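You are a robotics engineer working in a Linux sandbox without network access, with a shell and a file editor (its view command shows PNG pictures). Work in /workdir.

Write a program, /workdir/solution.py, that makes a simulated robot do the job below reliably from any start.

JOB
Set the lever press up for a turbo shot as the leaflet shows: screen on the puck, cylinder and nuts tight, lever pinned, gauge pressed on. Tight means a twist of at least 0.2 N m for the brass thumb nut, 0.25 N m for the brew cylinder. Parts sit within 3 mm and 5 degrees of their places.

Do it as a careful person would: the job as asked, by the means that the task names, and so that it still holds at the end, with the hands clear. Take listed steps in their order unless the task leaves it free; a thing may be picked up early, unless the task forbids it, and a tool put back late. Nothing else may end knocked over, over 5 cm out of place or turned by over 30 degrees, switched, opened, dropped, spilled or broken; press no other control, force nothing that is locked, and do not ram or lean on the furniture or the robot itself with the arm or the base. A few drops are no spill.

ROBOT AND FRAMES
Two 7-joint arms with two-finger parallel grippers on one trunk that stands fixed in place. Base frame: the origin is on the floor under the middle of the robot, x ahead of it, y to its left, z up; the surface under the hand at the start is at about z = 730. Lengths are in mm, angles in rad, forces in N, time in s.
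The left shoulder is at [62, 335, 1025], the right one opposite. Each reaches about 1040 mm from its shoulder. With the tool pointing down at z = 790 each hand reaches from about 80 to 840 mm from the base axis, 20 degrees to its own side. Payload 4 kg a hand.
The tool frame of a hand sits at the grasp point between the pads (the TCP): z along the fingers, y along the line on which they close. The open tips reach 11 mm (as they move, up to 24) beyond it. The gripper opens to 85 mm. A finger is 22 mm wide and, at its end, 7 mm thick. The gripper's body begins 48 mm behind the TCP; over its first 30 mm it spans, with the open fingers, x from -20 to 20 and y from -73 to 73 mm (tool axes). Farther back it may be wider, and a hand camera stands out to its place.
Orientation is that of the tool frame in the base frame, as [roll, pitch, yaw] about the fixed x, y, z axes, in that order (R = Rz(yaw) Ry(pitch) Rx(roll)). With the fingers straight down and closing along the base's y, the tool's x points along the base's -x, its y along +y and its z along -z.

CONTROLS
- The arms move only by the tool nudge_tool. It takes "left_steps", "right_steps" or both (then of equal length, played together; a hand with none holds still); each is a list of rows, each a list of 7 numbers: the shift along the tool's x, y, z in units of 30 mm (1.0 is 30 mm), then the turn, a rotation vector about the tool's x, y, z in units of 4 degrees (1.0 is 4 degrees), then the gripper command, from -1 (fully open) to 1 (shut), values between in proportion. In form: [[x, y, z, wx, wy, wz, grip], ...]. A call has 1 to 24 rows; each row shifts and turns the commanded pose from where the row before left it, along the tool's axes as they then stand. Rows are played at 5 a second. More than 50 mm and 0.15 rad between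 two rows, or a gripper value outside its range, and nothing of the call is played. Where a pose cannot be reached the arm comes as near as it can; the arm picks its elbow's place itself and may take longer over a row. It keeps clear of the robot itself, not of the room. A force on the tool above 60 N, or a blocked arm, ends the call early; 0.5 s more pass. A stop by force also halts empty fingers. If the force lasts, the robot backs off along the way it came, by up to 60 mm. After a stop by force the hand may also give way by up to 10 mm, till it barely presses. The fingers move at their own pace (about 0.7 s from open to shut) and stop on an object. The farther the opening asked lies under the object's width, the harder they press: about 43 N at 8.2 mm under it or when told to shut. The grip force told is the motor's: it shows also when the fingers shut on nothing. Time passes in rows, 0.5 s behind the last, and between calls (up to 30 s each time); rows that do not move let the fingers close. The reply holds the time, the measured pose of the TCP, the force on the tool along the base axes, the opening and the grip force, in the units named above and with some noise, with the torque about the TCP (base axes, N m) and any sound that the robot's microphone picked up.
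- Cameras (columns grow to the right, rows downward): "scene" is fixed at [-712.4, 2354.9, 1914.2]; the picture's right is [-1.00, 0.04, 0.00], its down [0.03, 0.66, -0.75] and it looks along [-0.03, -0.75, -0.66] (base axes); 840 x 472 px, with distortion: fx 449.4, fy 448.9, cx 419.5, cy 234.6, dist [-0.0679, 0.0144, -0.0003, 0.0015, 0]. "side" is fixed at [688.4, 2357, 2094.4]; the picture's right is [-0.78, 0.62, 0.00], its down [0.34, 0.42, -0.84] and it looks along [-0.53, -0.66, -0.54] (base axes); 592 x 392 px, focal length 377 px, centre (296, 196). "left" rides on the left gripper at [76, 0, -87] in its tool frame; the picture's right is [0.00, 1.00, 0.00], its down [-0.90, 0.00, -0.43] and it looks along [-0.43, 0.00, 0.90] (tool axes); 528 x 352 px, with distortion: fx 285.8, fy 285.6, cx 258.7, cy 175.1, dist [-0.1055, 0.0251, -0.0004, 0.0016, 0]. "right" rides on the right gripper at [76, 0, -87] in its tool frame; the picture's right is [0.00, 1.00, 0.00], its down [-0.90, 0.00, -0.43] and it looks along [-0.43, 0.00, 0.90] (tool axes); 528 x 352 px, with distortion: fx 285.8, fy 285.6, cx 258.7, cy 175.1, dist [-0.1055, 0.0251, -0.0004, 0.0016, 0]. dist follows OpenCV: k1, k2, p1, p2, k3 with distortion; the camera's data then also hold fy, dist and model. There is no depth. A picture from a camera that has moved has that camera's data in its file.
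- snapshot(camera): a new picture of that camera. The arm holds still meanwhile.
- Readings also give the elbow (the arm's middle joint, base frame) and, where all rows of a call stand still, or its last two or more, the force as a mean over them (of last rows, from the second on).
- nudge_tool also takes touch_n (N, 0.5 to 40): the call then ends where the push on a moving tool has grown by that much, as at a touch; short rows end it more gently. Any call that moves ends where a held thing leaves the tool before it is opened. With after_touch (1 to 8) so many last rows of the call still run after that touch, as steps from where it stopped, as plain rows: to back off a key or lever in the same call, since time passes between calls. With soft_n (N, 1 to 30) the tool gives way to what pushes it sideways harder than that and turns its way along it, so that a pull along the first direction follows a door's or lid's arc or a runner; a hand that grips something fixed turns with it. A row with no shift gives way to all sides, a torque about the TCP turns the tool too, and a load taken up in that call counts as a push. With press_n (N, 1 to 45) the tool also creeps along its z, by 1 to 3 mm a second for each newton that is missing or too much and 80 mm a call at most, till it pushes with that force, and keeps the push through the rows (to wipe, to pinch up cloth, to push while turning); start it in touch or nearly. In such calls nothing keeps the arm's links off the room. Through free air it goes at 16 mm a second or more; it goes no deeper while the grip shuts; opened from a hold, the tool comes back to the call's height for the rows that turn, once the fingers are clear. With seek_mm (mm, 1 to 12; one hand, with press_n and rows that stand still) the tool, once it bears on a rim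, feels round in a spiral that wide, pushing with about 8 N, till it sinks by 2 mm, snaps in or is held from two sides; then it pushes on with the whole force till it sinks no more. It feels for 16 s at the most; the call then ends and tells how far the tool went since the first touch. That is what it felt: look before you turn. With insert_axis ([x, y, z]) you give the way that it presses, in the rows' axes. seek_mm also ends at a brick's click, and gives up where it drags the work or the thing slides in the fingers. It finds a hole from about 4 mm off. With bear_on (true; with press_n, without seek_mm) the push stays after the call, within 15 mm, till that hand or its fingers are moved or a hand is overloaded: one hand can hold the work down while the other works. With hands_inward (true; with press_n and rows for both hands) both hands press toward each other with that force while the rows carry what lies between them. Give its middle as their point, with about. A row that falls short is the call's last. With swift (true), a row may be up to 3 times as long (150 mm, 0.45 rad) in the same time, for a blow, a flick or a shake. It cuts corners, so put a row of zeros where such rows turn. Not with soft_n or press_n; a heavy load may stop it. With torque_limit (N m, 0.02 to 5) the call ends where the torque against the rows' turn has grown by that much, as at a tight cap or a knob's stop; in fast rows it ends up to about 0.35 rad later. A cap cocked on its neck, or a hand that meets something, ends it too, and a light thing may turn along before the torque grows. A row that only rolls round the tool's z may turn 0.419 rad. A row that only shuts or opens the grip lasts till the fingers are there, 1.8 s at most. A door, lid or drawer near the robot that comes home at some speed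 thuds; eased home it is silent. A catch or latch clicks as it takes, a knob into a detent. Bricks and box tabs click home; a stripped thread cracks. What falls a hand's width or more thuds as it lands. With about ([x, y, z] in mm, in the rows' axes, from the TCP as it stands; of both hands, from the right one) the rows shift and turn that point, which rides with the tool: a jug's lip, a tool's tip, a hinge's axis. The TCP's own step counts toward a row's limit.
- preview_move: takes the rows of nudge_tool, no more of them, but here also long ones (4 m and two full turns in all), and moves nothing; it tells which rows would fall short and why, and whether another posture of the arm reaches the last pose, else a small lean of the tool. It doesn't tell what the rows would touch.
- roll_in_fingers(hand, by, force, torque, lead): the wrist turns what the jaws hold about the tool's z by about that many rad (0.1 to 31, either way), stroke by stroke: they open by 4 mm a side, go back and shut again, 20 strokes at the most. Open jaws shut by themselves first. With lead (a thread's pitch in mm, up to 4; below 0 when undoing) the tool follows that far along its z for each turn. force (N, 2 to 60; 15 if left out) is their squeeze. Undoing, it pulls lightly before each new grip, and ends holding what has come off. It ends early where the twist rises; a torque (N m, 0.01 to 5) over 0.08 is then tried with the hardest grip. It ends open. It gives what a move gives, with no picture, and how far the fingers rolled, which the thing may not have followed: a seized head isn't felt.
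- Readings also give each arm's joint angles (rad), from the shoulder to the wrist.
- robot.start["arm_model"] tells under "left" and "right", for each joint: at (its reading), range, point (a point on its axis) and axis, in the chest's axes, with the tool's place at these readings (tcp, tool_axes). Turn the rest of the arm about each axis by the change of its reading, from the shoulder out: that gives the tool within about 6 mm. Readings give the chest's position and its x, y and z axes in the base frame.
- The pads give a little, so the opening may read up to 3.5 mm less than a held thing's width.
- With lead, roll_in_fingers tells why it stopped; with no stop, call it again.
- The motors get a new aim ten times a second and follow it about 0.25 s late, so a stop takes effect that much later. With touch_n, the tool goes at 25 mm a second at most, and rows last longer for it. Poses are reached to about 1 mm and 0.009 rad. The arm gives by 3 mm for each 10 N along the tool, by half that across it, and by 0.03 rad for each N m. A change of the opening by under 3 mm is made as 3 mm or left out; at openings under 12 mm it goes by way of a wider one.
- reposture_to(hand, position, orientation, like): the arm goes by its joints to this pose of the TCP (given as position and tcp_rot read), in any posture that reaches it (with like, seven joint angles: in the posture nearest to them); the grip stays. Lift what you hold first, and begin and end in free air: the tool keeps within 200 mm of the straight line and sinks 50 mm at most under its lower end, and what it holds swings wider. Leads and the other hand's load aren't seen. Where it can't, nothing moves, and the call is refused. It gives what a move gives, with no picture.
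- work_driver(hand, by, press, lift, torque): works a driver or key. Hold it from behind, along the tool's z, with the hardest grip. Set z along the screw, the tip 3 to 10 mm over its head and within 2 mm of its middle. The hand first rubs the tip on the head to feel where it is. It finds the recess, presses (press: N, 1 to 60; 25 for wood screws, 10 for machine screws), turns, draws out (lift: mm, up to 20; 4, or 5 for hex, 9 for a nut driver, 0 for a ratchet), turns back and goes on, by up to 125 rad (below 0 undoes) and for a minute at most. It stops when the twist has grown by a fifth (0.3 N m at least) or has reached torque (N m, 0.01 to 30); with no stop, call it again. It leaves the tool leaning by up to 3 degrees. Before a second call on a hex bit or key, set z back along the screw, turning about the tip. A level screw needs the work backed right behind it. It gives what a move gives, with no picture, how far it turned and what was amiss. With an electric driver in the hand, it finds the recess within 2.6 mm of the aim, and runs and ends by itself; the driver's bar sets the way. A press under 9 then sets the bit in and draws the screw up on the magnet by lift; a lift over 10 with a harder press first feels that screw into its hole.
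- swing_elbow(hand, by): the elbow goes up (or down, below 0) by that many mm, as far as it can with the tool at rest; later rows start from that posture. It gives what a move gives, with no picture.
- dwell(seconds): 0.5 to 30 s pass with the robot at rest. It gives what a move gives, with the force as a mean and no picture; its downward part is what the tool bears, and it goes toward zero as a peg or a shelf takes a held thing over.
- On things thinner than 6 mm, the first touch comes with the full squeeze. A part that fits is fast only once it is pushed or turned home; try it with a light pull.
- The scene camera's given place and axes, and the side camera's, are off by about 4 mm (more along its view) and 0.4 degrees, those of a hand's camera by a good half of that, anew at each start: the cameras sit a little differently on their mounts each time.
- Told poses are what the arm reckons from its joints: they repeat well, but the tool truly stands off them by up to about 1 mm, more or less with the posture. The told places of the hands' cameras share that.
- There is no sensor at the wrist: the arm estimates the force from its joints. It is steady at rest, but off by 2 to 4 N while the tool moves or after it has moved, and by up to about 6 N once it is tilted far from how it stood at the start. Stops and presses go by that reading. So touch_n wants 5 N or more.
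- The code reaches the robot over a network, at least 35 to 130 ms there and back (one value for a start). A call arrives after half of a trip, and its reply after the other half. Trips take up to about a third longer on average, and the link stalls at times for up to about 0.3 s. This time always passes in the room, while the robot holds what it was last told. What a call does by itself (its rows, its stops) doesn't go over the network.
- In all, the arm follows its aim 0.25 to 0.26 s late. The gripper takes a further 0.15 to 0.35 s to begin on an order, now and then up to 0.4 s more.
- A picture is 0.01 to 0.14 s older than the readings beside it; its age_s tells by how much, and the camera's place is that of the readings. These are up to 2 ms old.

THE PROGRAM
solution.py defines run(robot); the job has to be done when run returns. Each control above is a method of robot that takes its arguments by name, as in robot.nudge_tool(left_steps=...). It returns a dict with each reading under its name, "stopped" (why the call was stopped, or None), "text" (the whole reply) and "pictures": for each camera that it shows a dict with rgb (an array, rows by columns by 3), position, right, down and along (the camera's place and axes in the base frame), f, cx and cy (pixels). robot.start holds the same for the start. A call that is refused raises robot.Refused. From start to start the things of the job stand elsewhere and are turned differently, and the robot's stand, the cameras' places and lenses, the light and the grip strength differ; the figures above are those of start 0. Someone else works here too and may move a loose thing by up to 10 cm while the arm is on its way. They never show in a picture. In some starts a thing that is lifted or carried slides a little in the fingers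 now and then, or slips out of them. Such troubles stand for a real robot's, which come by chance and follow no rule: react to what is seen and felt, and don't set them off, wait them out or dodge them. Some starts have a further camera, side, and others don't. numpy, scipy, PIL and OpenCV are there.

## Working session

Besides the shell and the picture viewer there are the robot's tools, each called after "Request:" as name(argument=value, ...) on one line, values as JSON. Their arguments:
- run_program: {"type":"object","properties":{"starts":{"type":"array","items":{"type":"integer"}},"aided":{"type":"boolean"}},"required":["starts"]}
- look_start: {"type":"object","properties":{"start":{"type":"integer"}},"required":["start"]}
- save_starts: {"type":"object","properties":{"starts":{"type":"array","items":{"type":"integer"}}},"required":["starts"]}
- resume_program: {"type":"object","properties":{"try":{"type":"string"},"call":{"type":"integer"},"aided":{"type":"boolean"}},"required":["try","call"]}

Start 0 reads:
t: 0.0
left_position: [486.5, 395.4, 1012.7]
left_tcp_rot: [-3.141, 0.0, -3.141]
left_force: [0.0, 0.0, 0.0]
left_ft_torque: [0.0, 0.0, 0.0]
left_opening: 85.0
left_grip_force: 0.1
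left_joint angles: [0.463, 0.405, 0.897, 1.597, -0.325, 1.297, -2.658]
left_elbow: [216.0, 261.0, 1409.0]
right_position: [373.0, -48.7, 1064.4]
right_tcp_rot: [3.141, 0.0, 3.141]
right_force: [0.0, 0.0, 0.0]
right_ft_torque: [0.0, 0.0, 0.0]
right_opening: 85.0
right_grip_force: 0.0
right_joint angles: [0.611, 0.276, -0.159, 1.478, 0.044, 1.391, 2.37]
right_elbow: [156.2, -268.9, 1429.9]
chest position: [0.1, 0.1, 1024.8]
chest axes: [[1.0, 0.0, 0.0], [0.0, 1.0, 0.0], [0.0, 0.0, 1.0]]
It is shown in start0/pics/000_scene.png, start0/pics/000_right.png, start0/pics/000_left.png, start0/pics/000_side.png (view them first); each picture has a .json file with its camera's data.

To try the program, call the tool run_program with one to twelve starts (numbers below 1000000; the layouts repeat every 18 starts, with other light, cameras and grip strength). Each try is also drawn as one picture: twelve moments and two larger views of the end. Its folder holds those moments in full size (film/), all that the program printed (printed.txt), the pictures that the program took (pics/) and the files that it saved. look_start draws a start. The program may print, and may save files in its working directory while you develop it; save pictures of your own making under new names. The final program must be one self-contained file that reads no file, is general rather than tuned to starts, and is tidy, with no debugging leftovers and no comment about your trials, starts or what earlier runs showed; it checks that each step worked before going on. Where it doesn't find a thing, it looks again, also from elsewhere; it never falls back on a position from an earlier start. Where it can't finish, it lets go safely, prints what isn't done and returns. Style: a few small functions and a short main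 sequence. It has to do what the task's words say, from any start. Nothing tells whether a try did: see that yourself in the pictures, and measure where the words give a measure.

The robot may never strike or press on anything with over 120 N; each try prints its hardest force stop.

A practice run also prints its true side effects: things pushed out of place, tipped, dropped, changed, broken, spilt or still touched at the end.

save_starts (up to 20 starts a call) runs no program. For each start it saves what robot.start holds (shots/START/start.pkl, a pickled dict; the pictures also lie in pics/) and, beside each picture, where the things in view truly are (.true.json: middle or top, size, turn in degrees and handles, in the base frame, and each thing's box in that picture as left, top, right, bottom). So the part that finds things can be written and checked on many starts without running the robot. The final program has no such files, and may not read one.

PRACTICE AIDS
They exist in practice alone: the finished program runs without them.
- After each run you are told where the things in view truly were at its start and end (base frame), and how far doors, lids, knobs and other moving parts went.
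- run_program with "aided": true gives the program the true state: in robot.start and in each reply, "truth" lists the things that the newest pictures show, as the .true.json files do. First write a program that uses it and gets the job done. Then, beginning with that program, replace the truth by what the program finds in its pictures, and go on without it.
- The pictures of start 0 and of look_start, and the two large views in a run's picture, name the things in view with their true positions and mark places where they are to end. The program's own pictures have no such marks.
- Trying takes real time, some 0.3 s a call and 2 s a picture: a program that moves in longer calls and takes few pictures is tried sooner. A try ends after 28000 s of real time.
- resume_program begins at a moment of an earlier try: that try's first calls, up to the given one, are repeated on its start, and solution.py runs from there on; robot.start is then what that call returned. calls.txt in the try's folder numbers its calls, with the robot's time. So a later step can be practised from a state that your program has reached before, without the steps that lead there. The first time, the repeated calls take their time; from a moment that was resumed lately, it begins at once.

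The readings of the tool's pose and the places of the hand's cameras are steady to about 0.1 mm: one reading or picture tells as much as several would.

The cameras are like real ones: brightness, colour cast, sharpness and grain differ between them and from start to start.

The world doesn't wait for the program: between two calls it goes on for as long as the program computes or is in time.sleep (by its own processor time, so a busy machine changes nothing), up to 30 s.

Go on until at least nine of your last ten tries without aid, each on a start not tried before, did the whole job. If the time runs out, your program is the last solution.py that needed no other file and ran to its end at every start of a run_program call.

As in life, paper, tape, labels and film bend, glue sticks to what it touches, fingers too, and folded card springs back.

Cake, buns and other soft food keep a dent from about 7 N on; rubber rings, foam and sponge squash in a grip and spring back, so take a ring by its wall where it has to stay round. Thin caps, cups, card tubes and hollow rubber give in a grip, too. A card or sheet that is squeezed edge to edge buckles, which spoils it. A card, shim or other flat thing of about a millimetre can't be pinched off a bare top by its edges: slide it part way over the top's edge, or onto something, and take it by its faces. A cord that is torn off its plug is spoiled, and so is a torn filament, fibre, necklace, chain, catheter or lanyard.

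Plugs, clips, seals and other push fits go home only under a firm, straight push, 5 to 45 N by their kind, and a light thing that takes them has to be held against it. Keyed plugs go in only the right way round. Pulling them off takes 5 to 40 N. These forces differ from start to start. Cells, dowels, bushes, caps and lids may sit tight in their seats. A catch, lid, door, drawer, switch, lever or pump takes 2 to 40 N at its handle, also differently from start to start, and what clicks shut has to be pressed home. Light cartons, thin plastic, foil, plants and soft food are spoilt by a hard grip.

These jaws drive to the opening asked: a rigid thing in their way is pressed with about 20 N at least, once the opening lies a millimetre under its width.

```bash
cd /workdir; ls -laR . | head -50; cat start0/pics/*.json; nproc; free -g; python3 -V; pip list 2>/dev/null | head -80
```

```text
.:
total 16
drwxr-xr-x  4 agent agent 4096 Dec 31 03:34 .
drwxr-xr-x 22 root  root  4096 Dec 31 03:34 ..
drwxr-xr-x  2 agent agent 4096 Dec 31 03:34 pics
drwxr-xr-x  3 agent agent 4096 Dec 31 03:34 start0

./pics:
total 8
drwxr-xr-x 2 agent agent 4096 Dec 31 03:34 .
drwxr-xr-x 4 agent agent 4096 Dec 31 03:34 ..

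./start0:
total 12
drwxr-xr-x 3 agent agent 4096 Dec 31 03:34 .
drwxr-xr-x 4 agent agent 4096 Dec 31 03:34 ..
drwxr-xr-x 2 agent agent 4096 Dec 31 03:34 pics

./start0/pics:
total 1452
drwxr-xr-x 2 agent agent   4096 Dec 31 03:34 .
drwxr-xr-x 3 agent agent   4096 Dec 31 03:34 ..
-rw-r--r-- 1 agent agent    272 Jan  1  1970 000_left.json
-rw-r--r-- 1 agent agent 243181 Jan  1  1970 000_left.png
-rw-r--r-- 1 agent agent    270 Jan  1  1970 000_right.json
-rw-r--r-- 1 agent agent 283041 Jan  1  1970 000_right.png
-rw-r--r-- 1 agent agent    276 Jan  1  1970 000_scene.json
-rw-r--r-- 1 agent agent 592568 Jan  1  1970 000_scene.png
-rw-r--r-- 1 agent agent    197 Jan  1  1970 000_side.json
-rw-r--r-- 1 agent agent 333737 Jan  1  1970 000_side.png
{"position": [410.5, 394.8, 1098.8], "right": [0.0006, 1.0, 0.0009], "down": [0.9023, -0.0009, 0.4312], "along": [0.4312, 0.0006, -0.9023], "f": 285.8, "cx": 258.7, "cy": 175.1, "fy": 285.6, "dist": [-0.1055, 0.0251, -0.0004, 0.0016, 0], "model": "radial", "age_s": 0.034}{"position": [296.8, -48.7, 1151.5], "right": [0.0003, 1.0, 0.0003], "down": [0.902, -0.0004, 0.4317], "along": [0.4317, 0.0002, -0.902], "f": 285.8, "cx": 258.7, "cy": 175.1, "fy": 285.6, "dist": [-0.1055, 0.0251, -0.0004, 0.0016, 0], "model": "radial", "age_s": 0.032}{"position": [-712.4, 2354.9, 1914.2], "right": [-0.999, 0.0446, 0.0], "down": [0.0293, 0.6553, -0.7548], "along": [-0.0337, -0.7541, -0.6559], "f": 449.4, "cx": 419.5, "cy": 234.6, "fy": 448.9, "dist": [-0.0679, 0.0144, -0.0003, 0.0015, 0], "model": "radial", "age_s": 0.062}{"position": [688.4, 2357.0, 2094.4], "right": [-0.7817, 0.6237, 0.0], "down": [0.3361, 0.4212, -0.8424], "along": [-0.5254, -0.6585, -0.5388], "f": 376.9, "cx": 296.0, "cy": 196.0, "age_s": 0.077}2
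               total        used        free      shared  buff/cache   available
Mem:               3           0           3           0           0           3
Swap:              0           0           0
Python 3.13.15
```

View /workdir/start0/pics/000_scene.png

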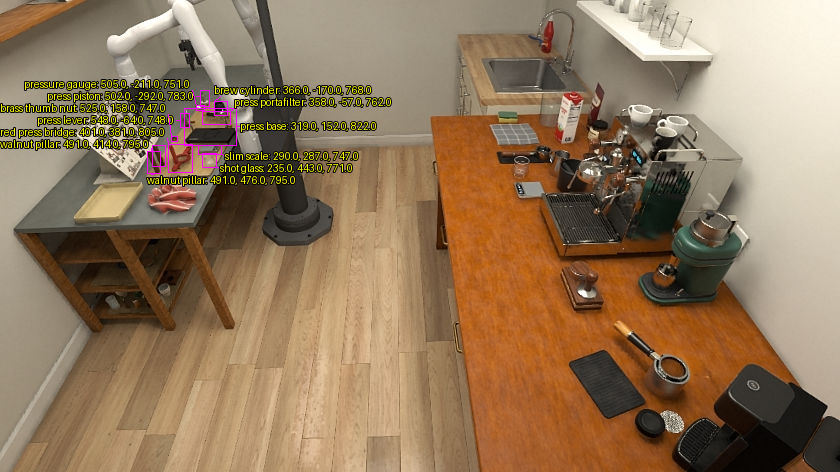

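View /workdir/start0/pics/000_right.png

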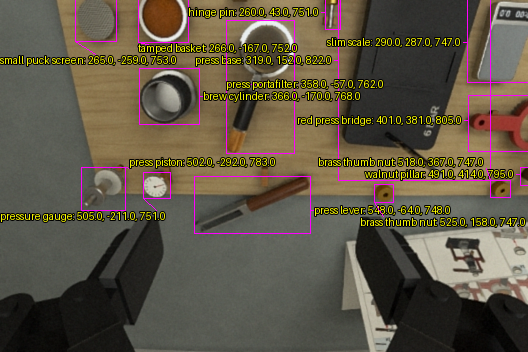

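View /workdir/start0/pics/000_left.png

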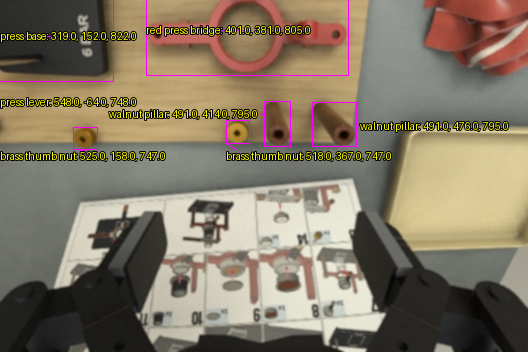

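View /workdir/start0/pics/000_side.png

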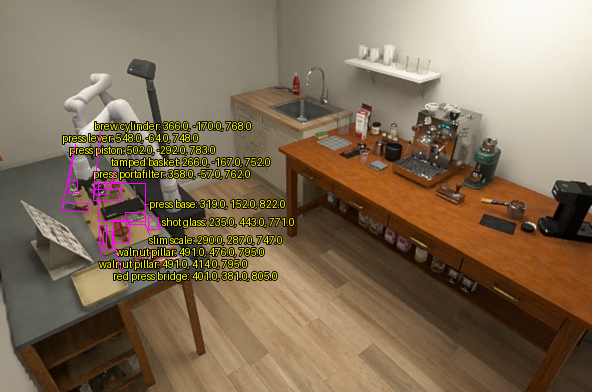

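Request:
save_starts(starts=[0,1,2,3,4,5,6,7,8,9,10,11,12,13,14,15,16,17])

```text
shots/0: start.pkl, pics/000_scene.true.json, pics/000_right.true.json, pics/000_left.true.json, pics/000_side.true.json
shots/1: start.pkl, pics/000_scene.true.json, pics/000_right.true.json, pics/000_left.true.json, pics/000_side.true.json
shots/2: start.pkl, pics/000_scene.true.json, pics/000_right.true.json, pics/000_left.true.json, pics/000_side.true.json
shots/3: start.pkl, pics/000_scene.true.json, pics/000_right.true.json, pics/000_left.true.json, pics/000_side.true.json
shots/4: start.pkl, pics/000_scene.true.json, pics/000_right.true.json, pics/000_left.true.json, pics/000_side.true.json
shots/5: start.pkl, pics/000_scene.true.json, pics/000_right.true.json, pics/000_left.true.json, pics/000_side.true.json
shots/6: start.pkl, pics/000_scene.true.json, pics/000_right.true.json, pics/000_left.true.json, pics/000_side.true.json
shots/7: start.pkl, pics/000_scene.true.json, pics/000_right.true.json, pics/000_left.true.json, pics/000_side.true.json
shots/8: start.pkl, pics/000_scene.true.json, pics/000_right.true.json, pics/000_left.true.json, pics/000_side.true.json
shots/9: start.pkl, pics/000_scene.true.json, pics/000_right.true.json, pics/000_left.true.json, pics/000_side.true.json
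shots/10: start.pkl, pics/000_scene.true.json, pics/000_right.true.json, pics/000_left.true.json, pics/000_side.true.json
shots/11: start.pkl, pics/000_scene.true.json, pics/000_right.true.json, pics/000_left.true.json, pics/000_side.true.json
shots/12: start.pkl, pics/000_scene.true.json, pics/000_right.true.json, pics/000_left.true.json, pics/000_side.true.json
shots/13: start.pkl, pics/000_scene.true.json, pics/000_right.true.json, pics/000_left.true.json, pics/000_side.true.json
shots/14: start.pkl, pics/000_scene.true.json, pics/000_right.true.json, pics/000_left.true.json, pics/000_side.true.json
shots/15: start.pkl, pics/000_scene.true.json, pics/000_right.true.json, pics/000_left.true.json, pics/000_side.true.json
shots/16: start.pkl, pics/000_scene.true.json, pics/000_right.true.json, pics/000_left.true.json, pics/000_side.true.json
shots/17: start.pkl, pics/000_scene.true.json, pics/000_right.true.json, pics/000_left.true.json, pics/000_side.true.json
```

```bash
cd /workdir; ls -R shots/0; cat shots/0/pics/000_scene.true.json; echo; cat shots/0/pics/000_right.true.json; python3 -c "
import pickle
d=pickle.load(open('shots/0/start.pkl','rb'))
for k,v in d.items():
    if k=='pictures':
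        for c,p in v.items(): print(c,{a:(b.shape if a=='rgb' else b) for a,b in p.items()})
    else: print(k,v)
"; python3 -c "
import importlib
for m in 'numpy scipy PIL cv2 matplotlib torch sklearn skimage numba mujoco'.split():
    try: print(m, importlib.import_module(m).__version__)
    except Exception as e: print(m,'no')
"; which gcc g++ cc
```

```text
shots/0:
pics
start.pkl

shots/0/pics:
000_left.json
000_left.png
000_left.true.json
000_right.json
000_right.png
000_right.true.json
000_scene.json
000_scene.png
000_scene.true.json
000_side.json
000_side.png
000_side.true.json
{"time_s": 0.0, "things": [{"name": "press base", "centre": [319.0, 152.0, 822.0], "size": [240.0, 140.0, 163.0], "yaw": 176.0, "tilt": 0, "foot_top_z": [740.0, 903.0], "box": [184, 108, 236, 145]}, {"name": "slim scale", "centre": [290.0, 287.0, 747.0], "size": [58.0, 100.0, 15.0], "yaw": -90.0, "tilt": 0, "foot_top_z": [740.0, 755.0], "box": [198, 145, 221, 154]}, {"name": "shot glass", "centre": [235.0, 443.0, 771.0], "size": [54.0, 54.0, 62.0], "yaw": 159.0, "tilt": 0, "foot_top_z": [740.0, 802.0], "box": [202, 153, 216, 167]}, {"name": "walnut pillar", "centre": [491.0, 476.0, 795.0], "size": [21.0, 21.0, 110.0], "yaw": -90.0, "tilt": 0, "foot_top_z": [740.0, 850.0], "box": [147, 151, 160, 173]}, {"name": "walnut pillar", "centre": [491.0, 414.0, 795.0], "size": [21.0, 21.0, 110.0], "yaw": -90.0, "tilt": 0, "foot_top_z": [740.0, 850.0], "box": [152, 145, 165, 166]}, {"name": "red press bridge", "centre": [401.0, 381.0, 805.0], "size": [223.0, 85.0, 113.0], "yaw": -90.0, "tilt": 0, "foot_top_z": [748.0, 861.0], "box": [168, 144, 192, 172]}, {"name": "press portafilter", "centre": [358.0, -57.0, 762.0], "size": [68.0, 176.0, 44.0], "yaw": 70.0, "tilt": 0, "foot_top_z": [740.0, 784.0],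 "box": [202, 111, 230, 124]}, {"name": "tamped basket", "centre": [266.0, -167.0, 752.0], "size": [59.0, 59.0, 24.0], "yaw": -90.0, "tilt": 0, "foot_top_z": [740.0, 763.0]}, {"name": "small puck screen", "centre": [265.0, -259.0, 753.0], "size": [49.0, 49.0, 2.0], "yaw": -90.0, "tilt": 0, "foot_top_z": [752.0, 754.0]}, {"name": "press piston", "centre": [502.0, -292.0, 783.0], "size": [44.0, 44.0, 86.0], "yaw": 133.0, "tilt": 0, "foot_top_z": [740.0, 826.0], "box": [200, 90, 209, 106]}, {"name": "press lever", "centre": [548.0, -64.0, 748.0], "size": [211.0, 22.0, 22.0], "yaw": 119.0, "tilt": 11, "foot_top_z": [725.0, 770.0], "box": [180, 113, 189, 127]}, {"name": "hinge pin", "centre": [260.0, 43.0, 751.0], "size": [16.0, 42.0, 16.0], "yaw": -90.0, "tilt": 0, "foot_top_z": [743.0, 759.0]}, {"name": "brass thumb nut", "centre": [518.0, 367.0, 747.0], "size": [27.0, 27.0, 14.0], "yaw": 72.0, "tilt": 0, "foot_top_z": [740.0, 754.0]}, {"name": "brass thumb nut", "centre": [525.0, 158.0, 747.0], "size": [27.0, 27.0, 14.0], "yaw": -66.0, "tilt": 0, "foot_top_z": [740.0, 754.0], "box": [171, 136, 177, 141]}, {"name": "brew cylinder", "centre": [366.0, -170.0, 768.0], "size": [69.0, 69.0, 56.0], "yaw": -90.0, "tilt": 0, "foot_top_z": [740.0, 796.0], "box": [214, 101, 227, 115]}, {"name": "pressure gauge", "centre": [505.0, -211.0, 751.0], "size": [39.0, 39.0, 22.0], "yaw": -115.0, "tilt": 0, "foot_top_z": [740.0, 762.0], "box": [196, 105, 204, 110]}]}
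{"time_s": 0.0, "things": [{"name": "press base", "centre": [319.0, 152.0, 822.0], "size": [240.0, 140.0, 163.0], "yaw": 176.0, "tilt": 0, "foot_top_z": [740.0, 903.0], "box": [338, -16, 490, 180]}, {"name": "slim scale", "centre": [290.0, 287.0, 747.0], "size": [58.0, 100.0, 15.0], "yaw": -90.0, "tilt": 0, "foot_top_z": [740.0, 755.0], "box": [467, -1, 534, 82]}, {"name": "shot glass", "centre": [235.0, 443.0, 771.0], "size": [54.0, 54.0, 62.0], "yaw": 159.0, "tilt": 0, "foot_top_z": [740.0, 802.0]}, {"name": "walnut pillar", "centre": [491.0, 476.0, 795.0], "size": [21.0, 21.0, 110.0], "yaw": -90.0, "tilt": 0, "foot_top_z": [740.0, 850.0]}, {"name": "walnut pillar", "centre": [491.0, 414.0, 795.0], "size": [21.0, 21.0, 110.0], "yaw": -90.0, "tilt": 0, "foot_top_z": [740.0, 850.0], "box": [520, 167, 535, 185]}, {"name": "red press bridge", "centre": [401.0, 381.0, 805.0], "size": [223.0, 85.0, 113.0], "yaw": -90.0, "tilt": 0, "foot_top_z": [748.0, 861.0], "box": [468, 95, 535, 151]}, {"name": "press portafilter", "centre": [358.0, -57.0, 762.0], "size": [68.0, 176.0, 44.0], "yaw": 70.0, "tilt": 0, "foot_top_z": [740.0, 784.0], "box": [226, 20, 294, 153]}, {"name": "tamped basket", "centre": [266.0, -167.0, 752.0], "size": [59.0, 59.0, 24.0], "yaw": -90.0, "tilt": 0, "foot_top_z": [740.0, 763.0], "box": [138, -12, 188, 42]}, {"name": "small puck screen", "centre": [265.0, -259.0, 753.0], "size": [49.0, 49.0, 2.0], "yaw": -90.0, "tilt": 0, "foot_top_z": [752.0, 754.0], "box": [75, -3, 116, 41]}, {"name": "press piston", "centre": [502.0, -292.0, 783.0], "size": [44.0, 44.0, 86.0], "yaw": 133.0, "tilt": 0, "foot_top_z": [740.0, 826.0], "box": [81, 167, 125, 210]}, {"name": "press lever", "centre": [548.0, -64.0, 748.0], "size": [211.0, 22.0, 22.0], "yaw": 119.0, "tilt": 11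, "foot_top_z": [725.0, 770.0], "box": [194, 176, 310, 233]}, {"name": "hinge pin", "centre": [260.0, 43.0, 751.0], "size": [16.0, 42.0, 16.0], "yaw": -90.0, "tilt": 0, "foot_top_z": [743.0, 759.0], "box": [325, -9, 340, 29]}, {"name": "brass thumb nut", "centre": [518.0, 367.0, 747.0], "size": [27.0, 27.0, 14.0], "yaw": 72.0, "tilt": 0, "foot_top_z": [740.0, 754.0], "box": [490, 180, 510, 197]}, {"name": "brass thumb nut", "centre": [525.0, 158.0, 747.0], "size": [27.0, 27.0, 14.0], "yaw": -66.0, "tilt": 0, "foot_top_z": [740.0, 754.0], "box": [374, 184, 393, 202]}, {"name": "brew cylinder", "centre": [366.0, -170.0, 768.0], "size": [69.0, 69.0, 56.0], "yaw": -90.0, "tilt": 0, "foot_top_z": [740.0, 796.0], "box": [139, 68, 199, 124]}, {"name": "pressure gauge", "centre": [505.0, -211.0, 751.0], "size": [39.0, 39.0, 22.0], "yaw": -115.0, "tilt": 0, "foot_top_z": [740.0, 762.0], "box": [143, 172, 170, 198]}]}stopped None
text t: 0.0
left_position: [486.5, 395.4, 1012.7]
left_tcp_rot: [-3.141, 0.0, -3.141]
left_force: [0.0, 0.0, 0.0]
left_ft_torque: [0.0, 0.0, 0.0]
left_opening: 85.0
left_grip_force: 0.1
left_joint angles: [0.463, 0.405, 0.897, 1.597, -0.325, 1.297, -2.658]
left_elbow: [216.0, 261.0, 1409.0]
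right_position: [373.0, -48.7, 1064.4]
right_tcp_rot: [3.141, 0.0, 3.141]
right_force: [0.0, 0.0, 0.0]
right_ft_torque: [0.0, 0.0, 0.0]
right_opening: 85.0
right_grip_force: 0.0
right_joint angles: [0.611, 0.276, -0.159, 1.478, 0.044, 1.391, 2.37]
right_elbow: [156.2, -268.9, 1429.9]
chest position: [0.1, 0.1, 1024.8]
chest axes: [[1.0, 0.0, 0.0], [0.0, 1.0, 0.0], [0.0, 0.0, 1.0]]
t 0.0
left_position [486.5, 395.4, 1012.7]
left_tcp_rot [-3.141, 0.0, -3.141]
left_force [0.0, 0.0, 0.0]
left_ft_torque [0.0, 0.0, 0.0]
left_opening 85.0
left_grip_force 0.1
left_joint angles [0.463, 0.405, 0.897, 1.597, -0.325, 1.297, -2.658]
left_elbow [216.0, 261.0, 1409.0]
right_position [373.0, -48.7, 1064.4]
right_tcp_rot [3.141, 0.0, 3.141]
right_force [0.0, 0.0, 0.0]
right_ft_torque [0.0, 0.0, 0.0]
right_opening 85.0
right_grip_force 0.0
right_joint angles [0.611, 0.276, -0.159, 1.478, 0.044, 1.391, 2.37]
right_elbow [156.2, -268.9, 1429.9]
chest position [0.1, 0.1, 1024.8]
chest axes [[1.0, 0.0, 0.0], [0.0, 1.0, 0.0], [0.0, 0.0, 1.0]]
scene {'position': array([-712.4, 2354.9, 1914.2]), 'right': array([-0.999 ,  0.0446,  0.    ]), 'down': array([ 0.0293,  0.6553, -0.7548]), 'along': array([-0.0337, -0.7541, -0.6559]), 'f': 449.4, 'cx': 419.5, 'cy': 234.6, 'fy': 448.9, 'dist': array([-0.0679,  0.0144, -0.0003,  0.0015,  0.    ]), 'model': 'radial', 'age_s': 0.062, 'rgb': (472, 840, 3)}
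right {'position': array([ 296.8,  -48.7, 1151.5]), 'right': array([3.e-04, 1.e+00, 3.e-04]), 'down': array([ 9.020e-01, -4.000e-04,  4.317e-01]), 'along': array([ 4.317e-01,  2.000e-04, -9.020e-01]), 'f': 285.8, 'cx': 258.7, 'cy': 175.1, 'fy': 285.6, 'dist': array([-0.1055,  0.0251, -0.0004,  0.0016,  0.    ]), 'model': 'radial', 'age_s': 0.032, 'rgb': (352, 528, 3)}
left {'position': array([ 410.5,  394.8, 1098.8]), 'right': array([6.e-04, 1.e+00, 9.e-04]), 'down': array([ 9.023e-01, -9.000e-04,  4.312e-01]), 'along': array([ 4.312e-01,  6.000e-04, -9.023e-01]), 'f': 285.8, 'cx': 258.7, 'cy': 175.1, 'fy': 285.6, 'dist': array([-0.1055,  0.0251, -0.0004,  0.0016,  0.    ]), 'model': 'radial', 'age_s': 0.034, 'rgb': (352, 528, 3)}
side {'position': array([ 688.4, 2357. , 2094.4]), 'right': array([-0.7817,  0.6237,  0.    ]), 'down': array([ 0.3361,  0.4212, -0.8424]), 'along': array([-0.5254, -0.6585, -0.5388]), 'f': 376.9, 'cx': 296.0, 'cy': 196.0, 'age_s': 0.077, 'rgb': (392, 592, 3)}
arm_model {'left': {'at': [0.46321, 0.40579, 0.89623, 1.59767, -0.32533, 1.29626, -2.65866], 'range': [[-3.05433, 3.05433], [-2.19911, 2.19911], [-3.05433, 3.05433], [0.03491, 2.53073], [-3.05433, 3.05433], [-2.04204, 2.04204], [-3.05433, 3.05433]], 'point': [[60.0, 330.0, -128.4], [62.4, 334.8, 0.0], [139.5, 303.4, 193.3], [216.1, 260.7, 384.6], [396.1, 348.2, 326.2], [486.5, 395.4, 297.4], [486.6, 395.4, 130.0]], 'axis': [[0.0, 0.0, -1.0], [0.4468, 0.8946, 0.0], [0.3531, -0.1764, 0.9188], [-0.3629, 0.8793, 0.3083], [0.8525, 0.4469, -0.2711], [-0.4641, 0.8858, 0.0006], [-0.0002, 0.0006, -1.0]], 'slides': [False, False, False, False, False, False, False], 'tcp': [486.5, 395.4, -12.1], 'tool_axes': [[-1.0, 0.0002, 0.0002], [0.0002, 1.0, 0.0005], [-0.0002, 0.0006, -1.0]]}, 'right': {'at': [0.61174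, 0.27594, -0.15848, 1.47864, 0.04363, 1.3905, 2.36963], 'range': [[-3.05433, 3.05433], [-2.19911, 2.19911], [-3.05433, 3.05433], [0.03491, 2.53073], [-3.05433, 3.05433], [-2.04204, 2.04204], [-3.05433, 3.05433]], 'point': [[60.0, -330.0, -128.4], [63.1, -334.4, 0.0], [113.7, -306.7, 202.4], [156.2, -269.2, 405.1], [298.7, -121.5, 368.0], [373.2, -48.7, 349.0], [373.1, -48.6, 181.6]], 'axis': [[0.0, 0.0, 1.0], [-0.5742, 0.8187, 0.0], [-0.223, -0.1564, -0.9622], [-0.6914, 0.7212, 0.043], [-0.7048, -0.6864, 0.1793], [-0.6977, 0.7164, 0.0], [0.0, 0.0, 1.0]], 'slides': [False, False, False, False, False, False, False], 'tcp': [373.1, -48.6, 39.5], 'tool_axes': [[-1.0, -0.0002, 0.0], [-0.0002, 1.0, 0.0], [0.0, 0.0, -1.0]]}}
numpy 2.3.5
scipy 1.16.1
PIL 12.3.0
cv2 4.12.0
matplotlib no
torch no
sklearn no
skimage no
numba no
mujoco 3.10.0which: no gcc in (/usr/local/sbin:/usr/local/bin:/usr/sbin:/usr/bin:/sbin:/bin)
which: no g++ in (/usr/local/sbin:/usr/local/bin:/usr/sbin:/usr/bin:/sbin:/bin)
which: no cc in (/usr/local/sbin:/usr/local/bin:/usr/sbin:/usr/bin:/sbin:/bin)
```

```bash
cd /workdir; mkdir -p dev v; cat > dev/truth_table.py <<'E'
import json,glob,pickle,os
for s in range(18):
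    T={}
    d=pickle.load(open(f'shots/{s}/start.pkl','rb'))
    print('== start',s,d['left_position'],d['right_position'],d['chest position'],list(d['pictures']))
    t=json.load(open(f'shots/{s}/pics/000_scene.true.json'))
    for x in t['things']:
        print('   %-18s'%x['name'],x['centre'],x['size'],x['yaw'],x['tilt'],x['foot_top_z'], {k:v for k,v in x.items() if k not in('name','centre','size','yaw','tilt','foot_top_z','box')} or '')
E
python3 dev/truth_table.py | head -120
python3 -c "
from PIL import Image
import pickle
ims=[]
W=Image.new('RGB',(528*4,352*3))
for i,s in enumerate(range(6)):
    d=pickle.load(open(f'shots/{s}/start.pkl','rb'))
    for j,c in enumerate(['right','left']):
        W.paste(Image.fromarray(d['pictures'][c]['rgb']),((i%2*2+j)*528,i//2*352))
W.save('v/a.png')
"
```

```text
== start 0 [486.5, 395.4, 1012.7] [373.0, -48.7, 1064.4] [0.1, 0.1, 1024.8] ['scene', 'right', 'left', 'side']
   press base         [319.0, 152.0, 822.0] [240.0, 140.0, 163.0] 176.0 0 [740.0, 903.0] 
   slim scale         [290.0, 287.0, 747.0] [58.0, 100.0, 15.0] -90.0 0 [740.0, 755.0] 
   shot glass         [235.0, 443.0, 771.0] [54.0, 54.0, 62.0] 159.0 0 [740.0, 802.0] 
   walnut pillar      [491.0, 476.0, 795.0] [21.0, 21.0, 110.0] -90.0 0 [740.0, 850.0] 
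   walnut pillar      [491.0, 414.0, 795.0] [21.0, 21.0, 110.0] -90.0 0 [740.0, 850.0] 
   red press bridge   [401.0, 381.0, 805.0] [223.0, 85.0, 113.0] -90.0 0 [748.0, 861.0] 
   press portafilter  [358.0, -57.0, 762.0] [68.0, 176.0, 44.0] 70.0 0 [740.0, 784.0] 
   tamped basket      [266.0, -167.0, 752.0] [59.0, 59.0, 24.0] -90.0 0 [740.0, 763.0] 
   small puck screen  [265.0, -259.0, 753.0] [49.0, 49.0, 2.0] -90.0 0 [752.0, 754.0] 
   press piston       [502.0, -292.0, 783.0] [44.0, 44.0, 86.0] 133.0 0 [740.0, 826.0] 
   press lever        [548.0, -64.0, 748.0] [211.0, 22.0, 22.0] 119.0 11 [725.0, 770.0] 
   hinge pin          [260.0, 43.0, 751.0] [16.0, 42.0, 16.0] -90.0 0 [743.0, 759.0] 
   brass thumb nut    [518.0, 367.0, 747.0] [27.0, 27.0, 14.0] 72.0 0 [740.0, 754.0] 
   brass thumb nut    [525.0, 158.0, 747.0] [27.0, 27.0, 14.0] -66.0 0 [740.0, 754.0] 
   brew cylinder      [366.0, -170.0, 768.0] [69.0, 69.0, 56.0] -90.0 0 [740.0, 796.0] 
   pressure gauge     [505.0, -211.0, 751.0] [39.0, 39.0, 22.0] -115.0 0 [740.0, 762.0] 
== start 1 [511.5, 184.6, 1037.7] [469.1, -273.6, 1048.8] [-0.1, -0.1, 1024.7] ['scene', 'right', 'left', 'side']
   press base         [462.0, 5.0, 822.0] [240.0, 140.0, 163.0] -90.0 0 [740.0, 903.0] 
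   slim scale         [365.0, 190.0, 747.0] [58.0, 100.0, 15.0] -90.0 0 [740.0, 755.0] 
   shot glass         [314.0, 276.0, 771.0] [54.0, 54.0, 62.0] 57.0 0 [740.0, 802.0] 
   walnut pillar      [565.0, 380.0, 795.0] [21.0, 21.0, 110.0] -90.0 0 [740.0, 850.0] 
   walnut pillar      [565.0, 318.0, 795.0] [21.0, 21.0, 110.0] -90.0 0 [740.0, 850.0] 
   red press bridge   [475.0, 285.0, 805.0] [223.0, 85.0, 113.0] -90.0 0 [748.0, 861.0] 
   press portafilter  [388.0, -170.0, 762.0] [68.0, 176.0, 44.0] -90.0 0 [740.0, 784.0] 
   tamped basket      [345.0, -265.0, 752.0] [59.0, 59.0, 24.0] -90.0 0 [740.0, 763.0] 
   small puck screen  [345.0, -357.0, 753.0] [49.0, 49.0, 2.0] -90.0 0 [752.0, 754.0] 
   press piston       [352.0, -439.0, 777.0] [44.0, 44.0, 86.0] 70.0 18 [728.0, 827.0] 
   press lever        [572.0, -209.0, 759.0] [211.0, 22.0, 22.0] -90.0 0 [748.0, 770.0] 
   hinge pin          [295.0, 43.0, 748.0] [16.0, 42.0, 16.0] -21.0 0 [740.0, 756.0] 
   brass thumb nut    [491.0, 432.0, 744.0] [27.0, 27.0, 14.0] -145.0 36 [727.0, 761.0] 
   brass thumb nut    [585.0, 9.0, 747.0] [27.0, 27.0, 14.0] -103.0 0 [740.0, 754.0] 
   brew cylinder      [503.0, -289.0, 768.0] [69.0, 69.0, 56.0] -176.0 0 [740.0, 796.0] 
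   pressure gauge     [548.0, -425.0, 746.0] [39.0, 39.0, 22.0] -170.0 48 [720.0, 771.0] 
== start 2 [373.9, 43.2, 1042.8] [461.1, -287.8, 1022.0] [-0.1, -0.2, 1024.9] ['scene', 'right', 'left', 'side']
   press base         [450.0, -52.0, 822.0] [240.0, 140.0, 163.0] -88.0 0 [740.0, 903.0] 
   slim scale         [347.0, 130.0, 747.0] [58.0, 100.0, 15.0] -88.0 0 [740.0, 755.0] 
   shot glass         [341.0, 320.0, 771.0] [54.0, 54.0, 62.0] -178.0 0 [740.0, 802.0] 
   walnut pillar      [541.0, 326.0, 795.0] [21.0, 21.0, 110.0] -88.0 0 [740.0, 850.0] 
   walnut pillar      [543.0, 264.0, 795.0] [21.0, 21.0, 110.0] -88.0 0 [740.0, 850.0] 
   red press bridge   [454.0, 228.0, 805.0] [223.0, 85.0, 113.0] -88.0 0 [748.0, 861.0] 
   press portafilter  [381.0, -230.0, 762.0] [68.0, 176.0, 44.0] -88.0 0 [740.0, 784.0] 
   tamped basket      [302.0, -344.0, 752.0] [59.0, 59.0, 24.0] -172.0 0 [740.0, 763.0] 
   small puck screen  [344.0, -418.0, 753.0] [49.0, 49.0, 2.0] -88.0 0 [752.0, 754.0] 
   press piston       [480.0, -552.0, 748.0] [44.0, 44.0, 86.0] -93.0 98 [720.0, 776.0] 
   press lever        [566.0, -263.0, 759.0] [211.0, 22.0, 22.0] -88.0 0 [748.0, 770.0] 
   hinge pin          [336.0, 40.0, 748.0] [16.0, 42.0, 16.0] 109.0 0 [740.0, 756.0] 
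   brass thumb nut    [583.0, 214.0, 747.0] [27.0, 27.0, 14.0] -148.0 0 [740.0, 754.0] 
   brass thumb nut    [335.0, -139.0, 747.0] [27.0, 27.0, 14.0] 36.0 0 [740.0, 754.0] 
   brew cylinder      [441.0, -325.0, 768.0] [69.0, 69.0, 56.0] -88.0 0 [740.0, 796.0] 
   pressure gauge     [498.0, -399.0, 751.0] [39.0, 39.0, 22.0] 156.0 0 [740.0, 762.0] 
== start 3 [454.5, 71.8, 1073.2] [455.5, -296.5, 1058.0] [-0.1, -0.2, 1024.7] ['scene', 'right', 'left', 'side']
   press base         [462.0, -79.0, 822.0] [240.0, 140.0, 163.0] -91.0 0 [740.0, 903.0] 
   slim scale         [303.0, 53.0, 747.0] [58.0, 100.0, 15.0] -15.0 0 [740.0, 755.0] 
   shot glass         [328.0, 241.0, 771.0] [54.0, 54.0, 62.0] 13.0 0 [740.0, 802.0] 
   walnut pillar      [569.0, 295.0, 795.0] [21.0, 21.0, 110.0] -91.0 0 [740.0, 850.0] 
   walnut pillar      [569.0, 233.0, 795.0] [21.0, 21.0, 110.0] -91.0 0 [740.0, 850.0] 
   red press bridge   [440.0, 212.0, 801.0] [223.0, 85.0, 113.0] 83.0 7 [736.0, 866.0] 
   press portafilter  [386.0, -253.0, 762.0] [68.0, 176.0, 44.0] -91.0 0 [740.0, 784.0] 
   tamped basket      [342.0, -348.0, 752.0] [59.0, 59.0, 24.0] -91.0 0 [740.0, 763.0] 
   small puck screen  [341.0, -440.0, 753.0] [49.0, 49.0, 2.0] -91.0 0 [752.0, 754.0] 
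   press piston       [467.0, -451.0, 783.0] [44.0, 44.0, 86.0] 105.0 0 [740.0, 826.0] 
   press lever        [641.0, -312.0, 742.0] [211.0, 22.0, 22.0] -76.0 150 [726.0, 757.0] 
   hinge pin          [336.0, -74.0, 748.0] [16.0, 42.0, 16.0] -52.0 0 [740.0, 756.0] 
   brass thumb nut    [541.0, 145.0, 747.0] [27.0, 27.0, 14.0] 44.0 0 [740.0, 754.0] 
   brass thumb nut    [572.0, 67.0, 747.0] [27.0, 27.0, 14.0] 118.0 0 [740.0, 754.0] 
   brew cylinder      [464.0, -353.0, 768.0] [69.0, 69.0, 56.0] -99.0 0 [740.0, 796.0] 
   pressure gauge     [528.0, -490.0, 751.0] [39.0, 39.0, 22.0] -4.0 0 [740.0, 762.0] 
== start 4 [504.0, 203.2, 996.4] [424.3, -179.7, 1075.7] [0.1, -0.0, 1024.7] ['scene', 'right', 'left', 'side']
   press base         [409.0, 3.0, 822.0] [240.0, 140.0, 163.0] -90.0 0 [740.0, 903.0] 
   slim scale         [267.0, 175.0, 747.0] [58.0, 100.0, 15.0] -64.0 0 [740.0, 755.0] 
   shot glass         [263.0, 377.0, 771.0] [54.0, 54.0, 62.0] 82.0 0 [740.0, 802.0] 
   walnut pillar      [512.0, 378.0, 795.0] [21.0, 21.0, 110.0] -90.0 0 [740.0, 850.0] 
   walnut pillar      [512.0, 316.0, 795.0] [21.0, 21.0, 110.0] -90.0 0 [740.0, 850.0] 
   red press bridge   [393.0, 320.0, 803.0] [223.0, 85.0, 113.0] 97.0 10 [737.0, 869.0] 
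   press portafilter  [334.0, -172.0, 762.0] [68.0, 176.0, 44.0] -90.0 0 [740.0, 784.0] 
   tamped basket      [291.0, -267.0, 752.0] [59.0, 59.0, 24.0] -90.0 0 [740.0, 763.0] 
   small puck screen  [291.0, -359.0, 753.0] [49.0, 49.0, 2.0] -90.0 0 [752.0, 754.0] 
   press piston       [456.0, -441.0, 777.0] [44.0, 44.0, 86.0] 179.0 19 [729.0, 825.0] 
   press lever        [551.0, -213.0, 753.0] [211.0, 22.0, 22.0] -68.0 19 [727.0, 780.0] 
   hinge pin          [550.0, -84.0, 748.0] [16.0, 42.0, 16.0] -88.0 0 [740.0, 756.0] 
   brass thumb nut    [527.0, 432.0, 743.0] [27.0, 27.0, 14.0] 85.0 28 [730.0, 756.0] 
   brass thumb nut    [555.0, -30.0, 747.0] [27.0, 27.0, 14.0] 79.0 0 [740.0, 754.0] 
   brew cylinder      [391.0, -269.0, 768.0] [69.0, 69.0, 56.0] -90.0 0 [740.0, 796.0] 
   pressure gauge     [506.0, -369.0, 751.0] [39.0, 39.0, 22.0] -90.0 0 [740.0, 762.0] 
== start 5 [521.1, 153.1, 997.4] [521.9, -348.3, 1017.5] [-0.1, -0.2, 1024.9] ['scene', 'right', 'left', 'side']
   press base         [504.0, -52.0, 822.0] [240.0, 140.0, 163.0] -89.0 0 [740.0, 903.0] 
   slim scale         [404.0, 131.0, 747.0] [58.0, 100.0, 15.0] -89.0 0 [740.0, 755.0] 
   shot glass         [366.0, 330.0, 771.0] [54.0, 54.0, 62.0] -131.0 0 [740.0, 802.0] 
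   walnut pillar      [601.0, 324.0, 795.0] [21.0, 21.0, 110.0] -89.0 0 [740.0, 850.0] 
   walnut pillar      [602.0, 262.0, 795.0] [21.0, 21.0, 110.0] -89.0 0 [740.0, 850.0] 
   red press bridge   [513.0, 228.0, 805.0] [223.0, 85.0, 113.0] -89.0 0 [748.0, 861.0] 
   press portafilter  [432.0, -229.0, 762.0] [68.0, 176.0, 44.0] -89.0 0 [740.0, 784.0] 
   tamped basket      [391.0, -324.0, 752.0] [59.0, 59.0, 24.0] -89.0 0 [740.0, 763.0] 
   small puck screen  [392.0, -416.0, 753.0] [49.0, 49.0, 2.0] -89.0 0 [752.0, 754.0] 
   press piston       [523.0, -458.0, 783.0] [44.0, 44.0, 86.0] -131.0 0 [740.0, 826.0] 
   press lever        [617.0, -265.0, 759.0] [211.0, 22.0, 22.0] -89.0 0 [748.0, 770.0] 
   brass thumb nut    [654.0, 322.0, 744.0] [27.0, 27.0, 14.0] 159.0 33 [728.0, 759.0] 
   brass thumb nut    [617.0, 94.0, 747.0] [27.0, 27.0, 14.0] -101.0 0 [740.0, 754.0] 
   brew cylinder      [542.0, -334.0, 768.0] [69.0, 69.0, 56.0] -46.0 0 [740.0, 796.0] 
   pressure gauge     [656.0, -447.0, 751.0] [39.0, 39.0, 22.0] 52.0 0 [740.0, 762.0] 
   press parts board  [492.0, -53.0, 746.0] [840.0, 320.0, 32.0] -89.0 0 [730.0, 762.0] 
== start 6 [527.4, 130.2, 1032.0] [492.5, -230.0, 1030.6] [-0.2, -0.0, 1024.6] ['scene', 'right', 'left', 'side']
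   press base         [442.0, -2.0, 822.0] [240.0, 140.0, 163.0] -88.0 0 [740.0, 903.0] 
   slim scale         [302.0, 142.0, 747.0] [58.0, 100.0, 15.0] 175.0 0 [740.0, 755.0] 
   shot glass         [312.0, 374.0, 771.0] [54.0, 54.0, 62.0] 129.0 0 [740.0, 802.0] 
   walnut pillar      [530.0, 377.0, 795.0] [21.0, 21.0, 110.0] -88.0 0 [740.0, 850.0] 
   walnut pillar      [532.0, 315.0, 795.0] [21.0, 21.0, 110.0] -88.0 0 [740.0, 850.0] 
   red press bridge   [444.0, 278.0, 805.0] [223.0, 85.0, 113.0] -88.0 0 [748.0, 861.0] 
   press portafilter  [375.0, -180.0, 762.0] [68.0, 176.0, 44.0] -88.0 0 [740.0, 784.0] 
   tamped basket      [326.0, -286.0, 752.0] [59.0, 59.0, 24.0] -124.0 0 [740.0, 763.0] 
   small puck screen  [340.0, -369.0, 753.0] [49.0, 49.0, 2.0] -88.0 0 [752.0, 754.0] 
   press piston       [481.0, -362.0, 783.0] [44.0, 44.0, 86.0] 153.0 0 [740.0, 826.0] 
   press lever        [561.0, -212.0, 759.0] [211.0, 22.0, 22.0] -88.0 0 [748.0, 770.0] 
   hinge pin          [602.0, 63.0, 738.0] [16.0, 42.0, 16.0] 23.0 67 [728.0, 748.0] 
   brass thumb nut    [593.0, 218.0, 742.0] [27.0, 27.0, 14.0] 10.0 25 [729.0, 755.0] 
   brass thumb nut    [555.0, 161.0, 747.0] [27.0, 27.0, 14.0] -144.0 0 [740.0, 754.0] 
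   brew cylinder      [467.0, -258.0, 768.0] [69.0, 69.0, 56.0] -87.0 0 [740.0, 796.0] 
   pressure gauge     [585.0, -398.0, 751.0] [39.0, 39.0, 22.0] -123.0 0 [740.0, 762.0] 
== start 7 [437.3, 142.1, 1050.2] [473.6, -266.6, 1054.8] [-0.1, 0.1, 1024.8] ['scene', 'right', 'left', 'side']Traceback (most recent call last):
  File "/workdir/dev/truth_table.py", line 8, in <module>
    print('   %-18s'%x['name'],x['centre'],x['size'],x['yaw'],x['tilt'],x['foot_top_z'], {k:v for k,v in x.items() if k not in('name','centre','size','yaw','tilt','foot_top_z','box')} or '')
    ~~~~~^^^^^^^^^^^^^^^^^^^^^^^^^^^^^^^^^^^^^^^^^^^^^^^^^^^^^^^^^^^^^^^^^^^^^^^^^^^^^^^^^^^^^^^^^^^^^^^^^^^^^^^^^^^^^^^^^^^^^^^^^^^^^^^^^^^^^^^^^^^^^^^^^^^^^^^^^^^^^^^^^^^^^^^^^^^^^^^^^^^^^
BrokenPipeError: [Errno 32] Broken pipe
```

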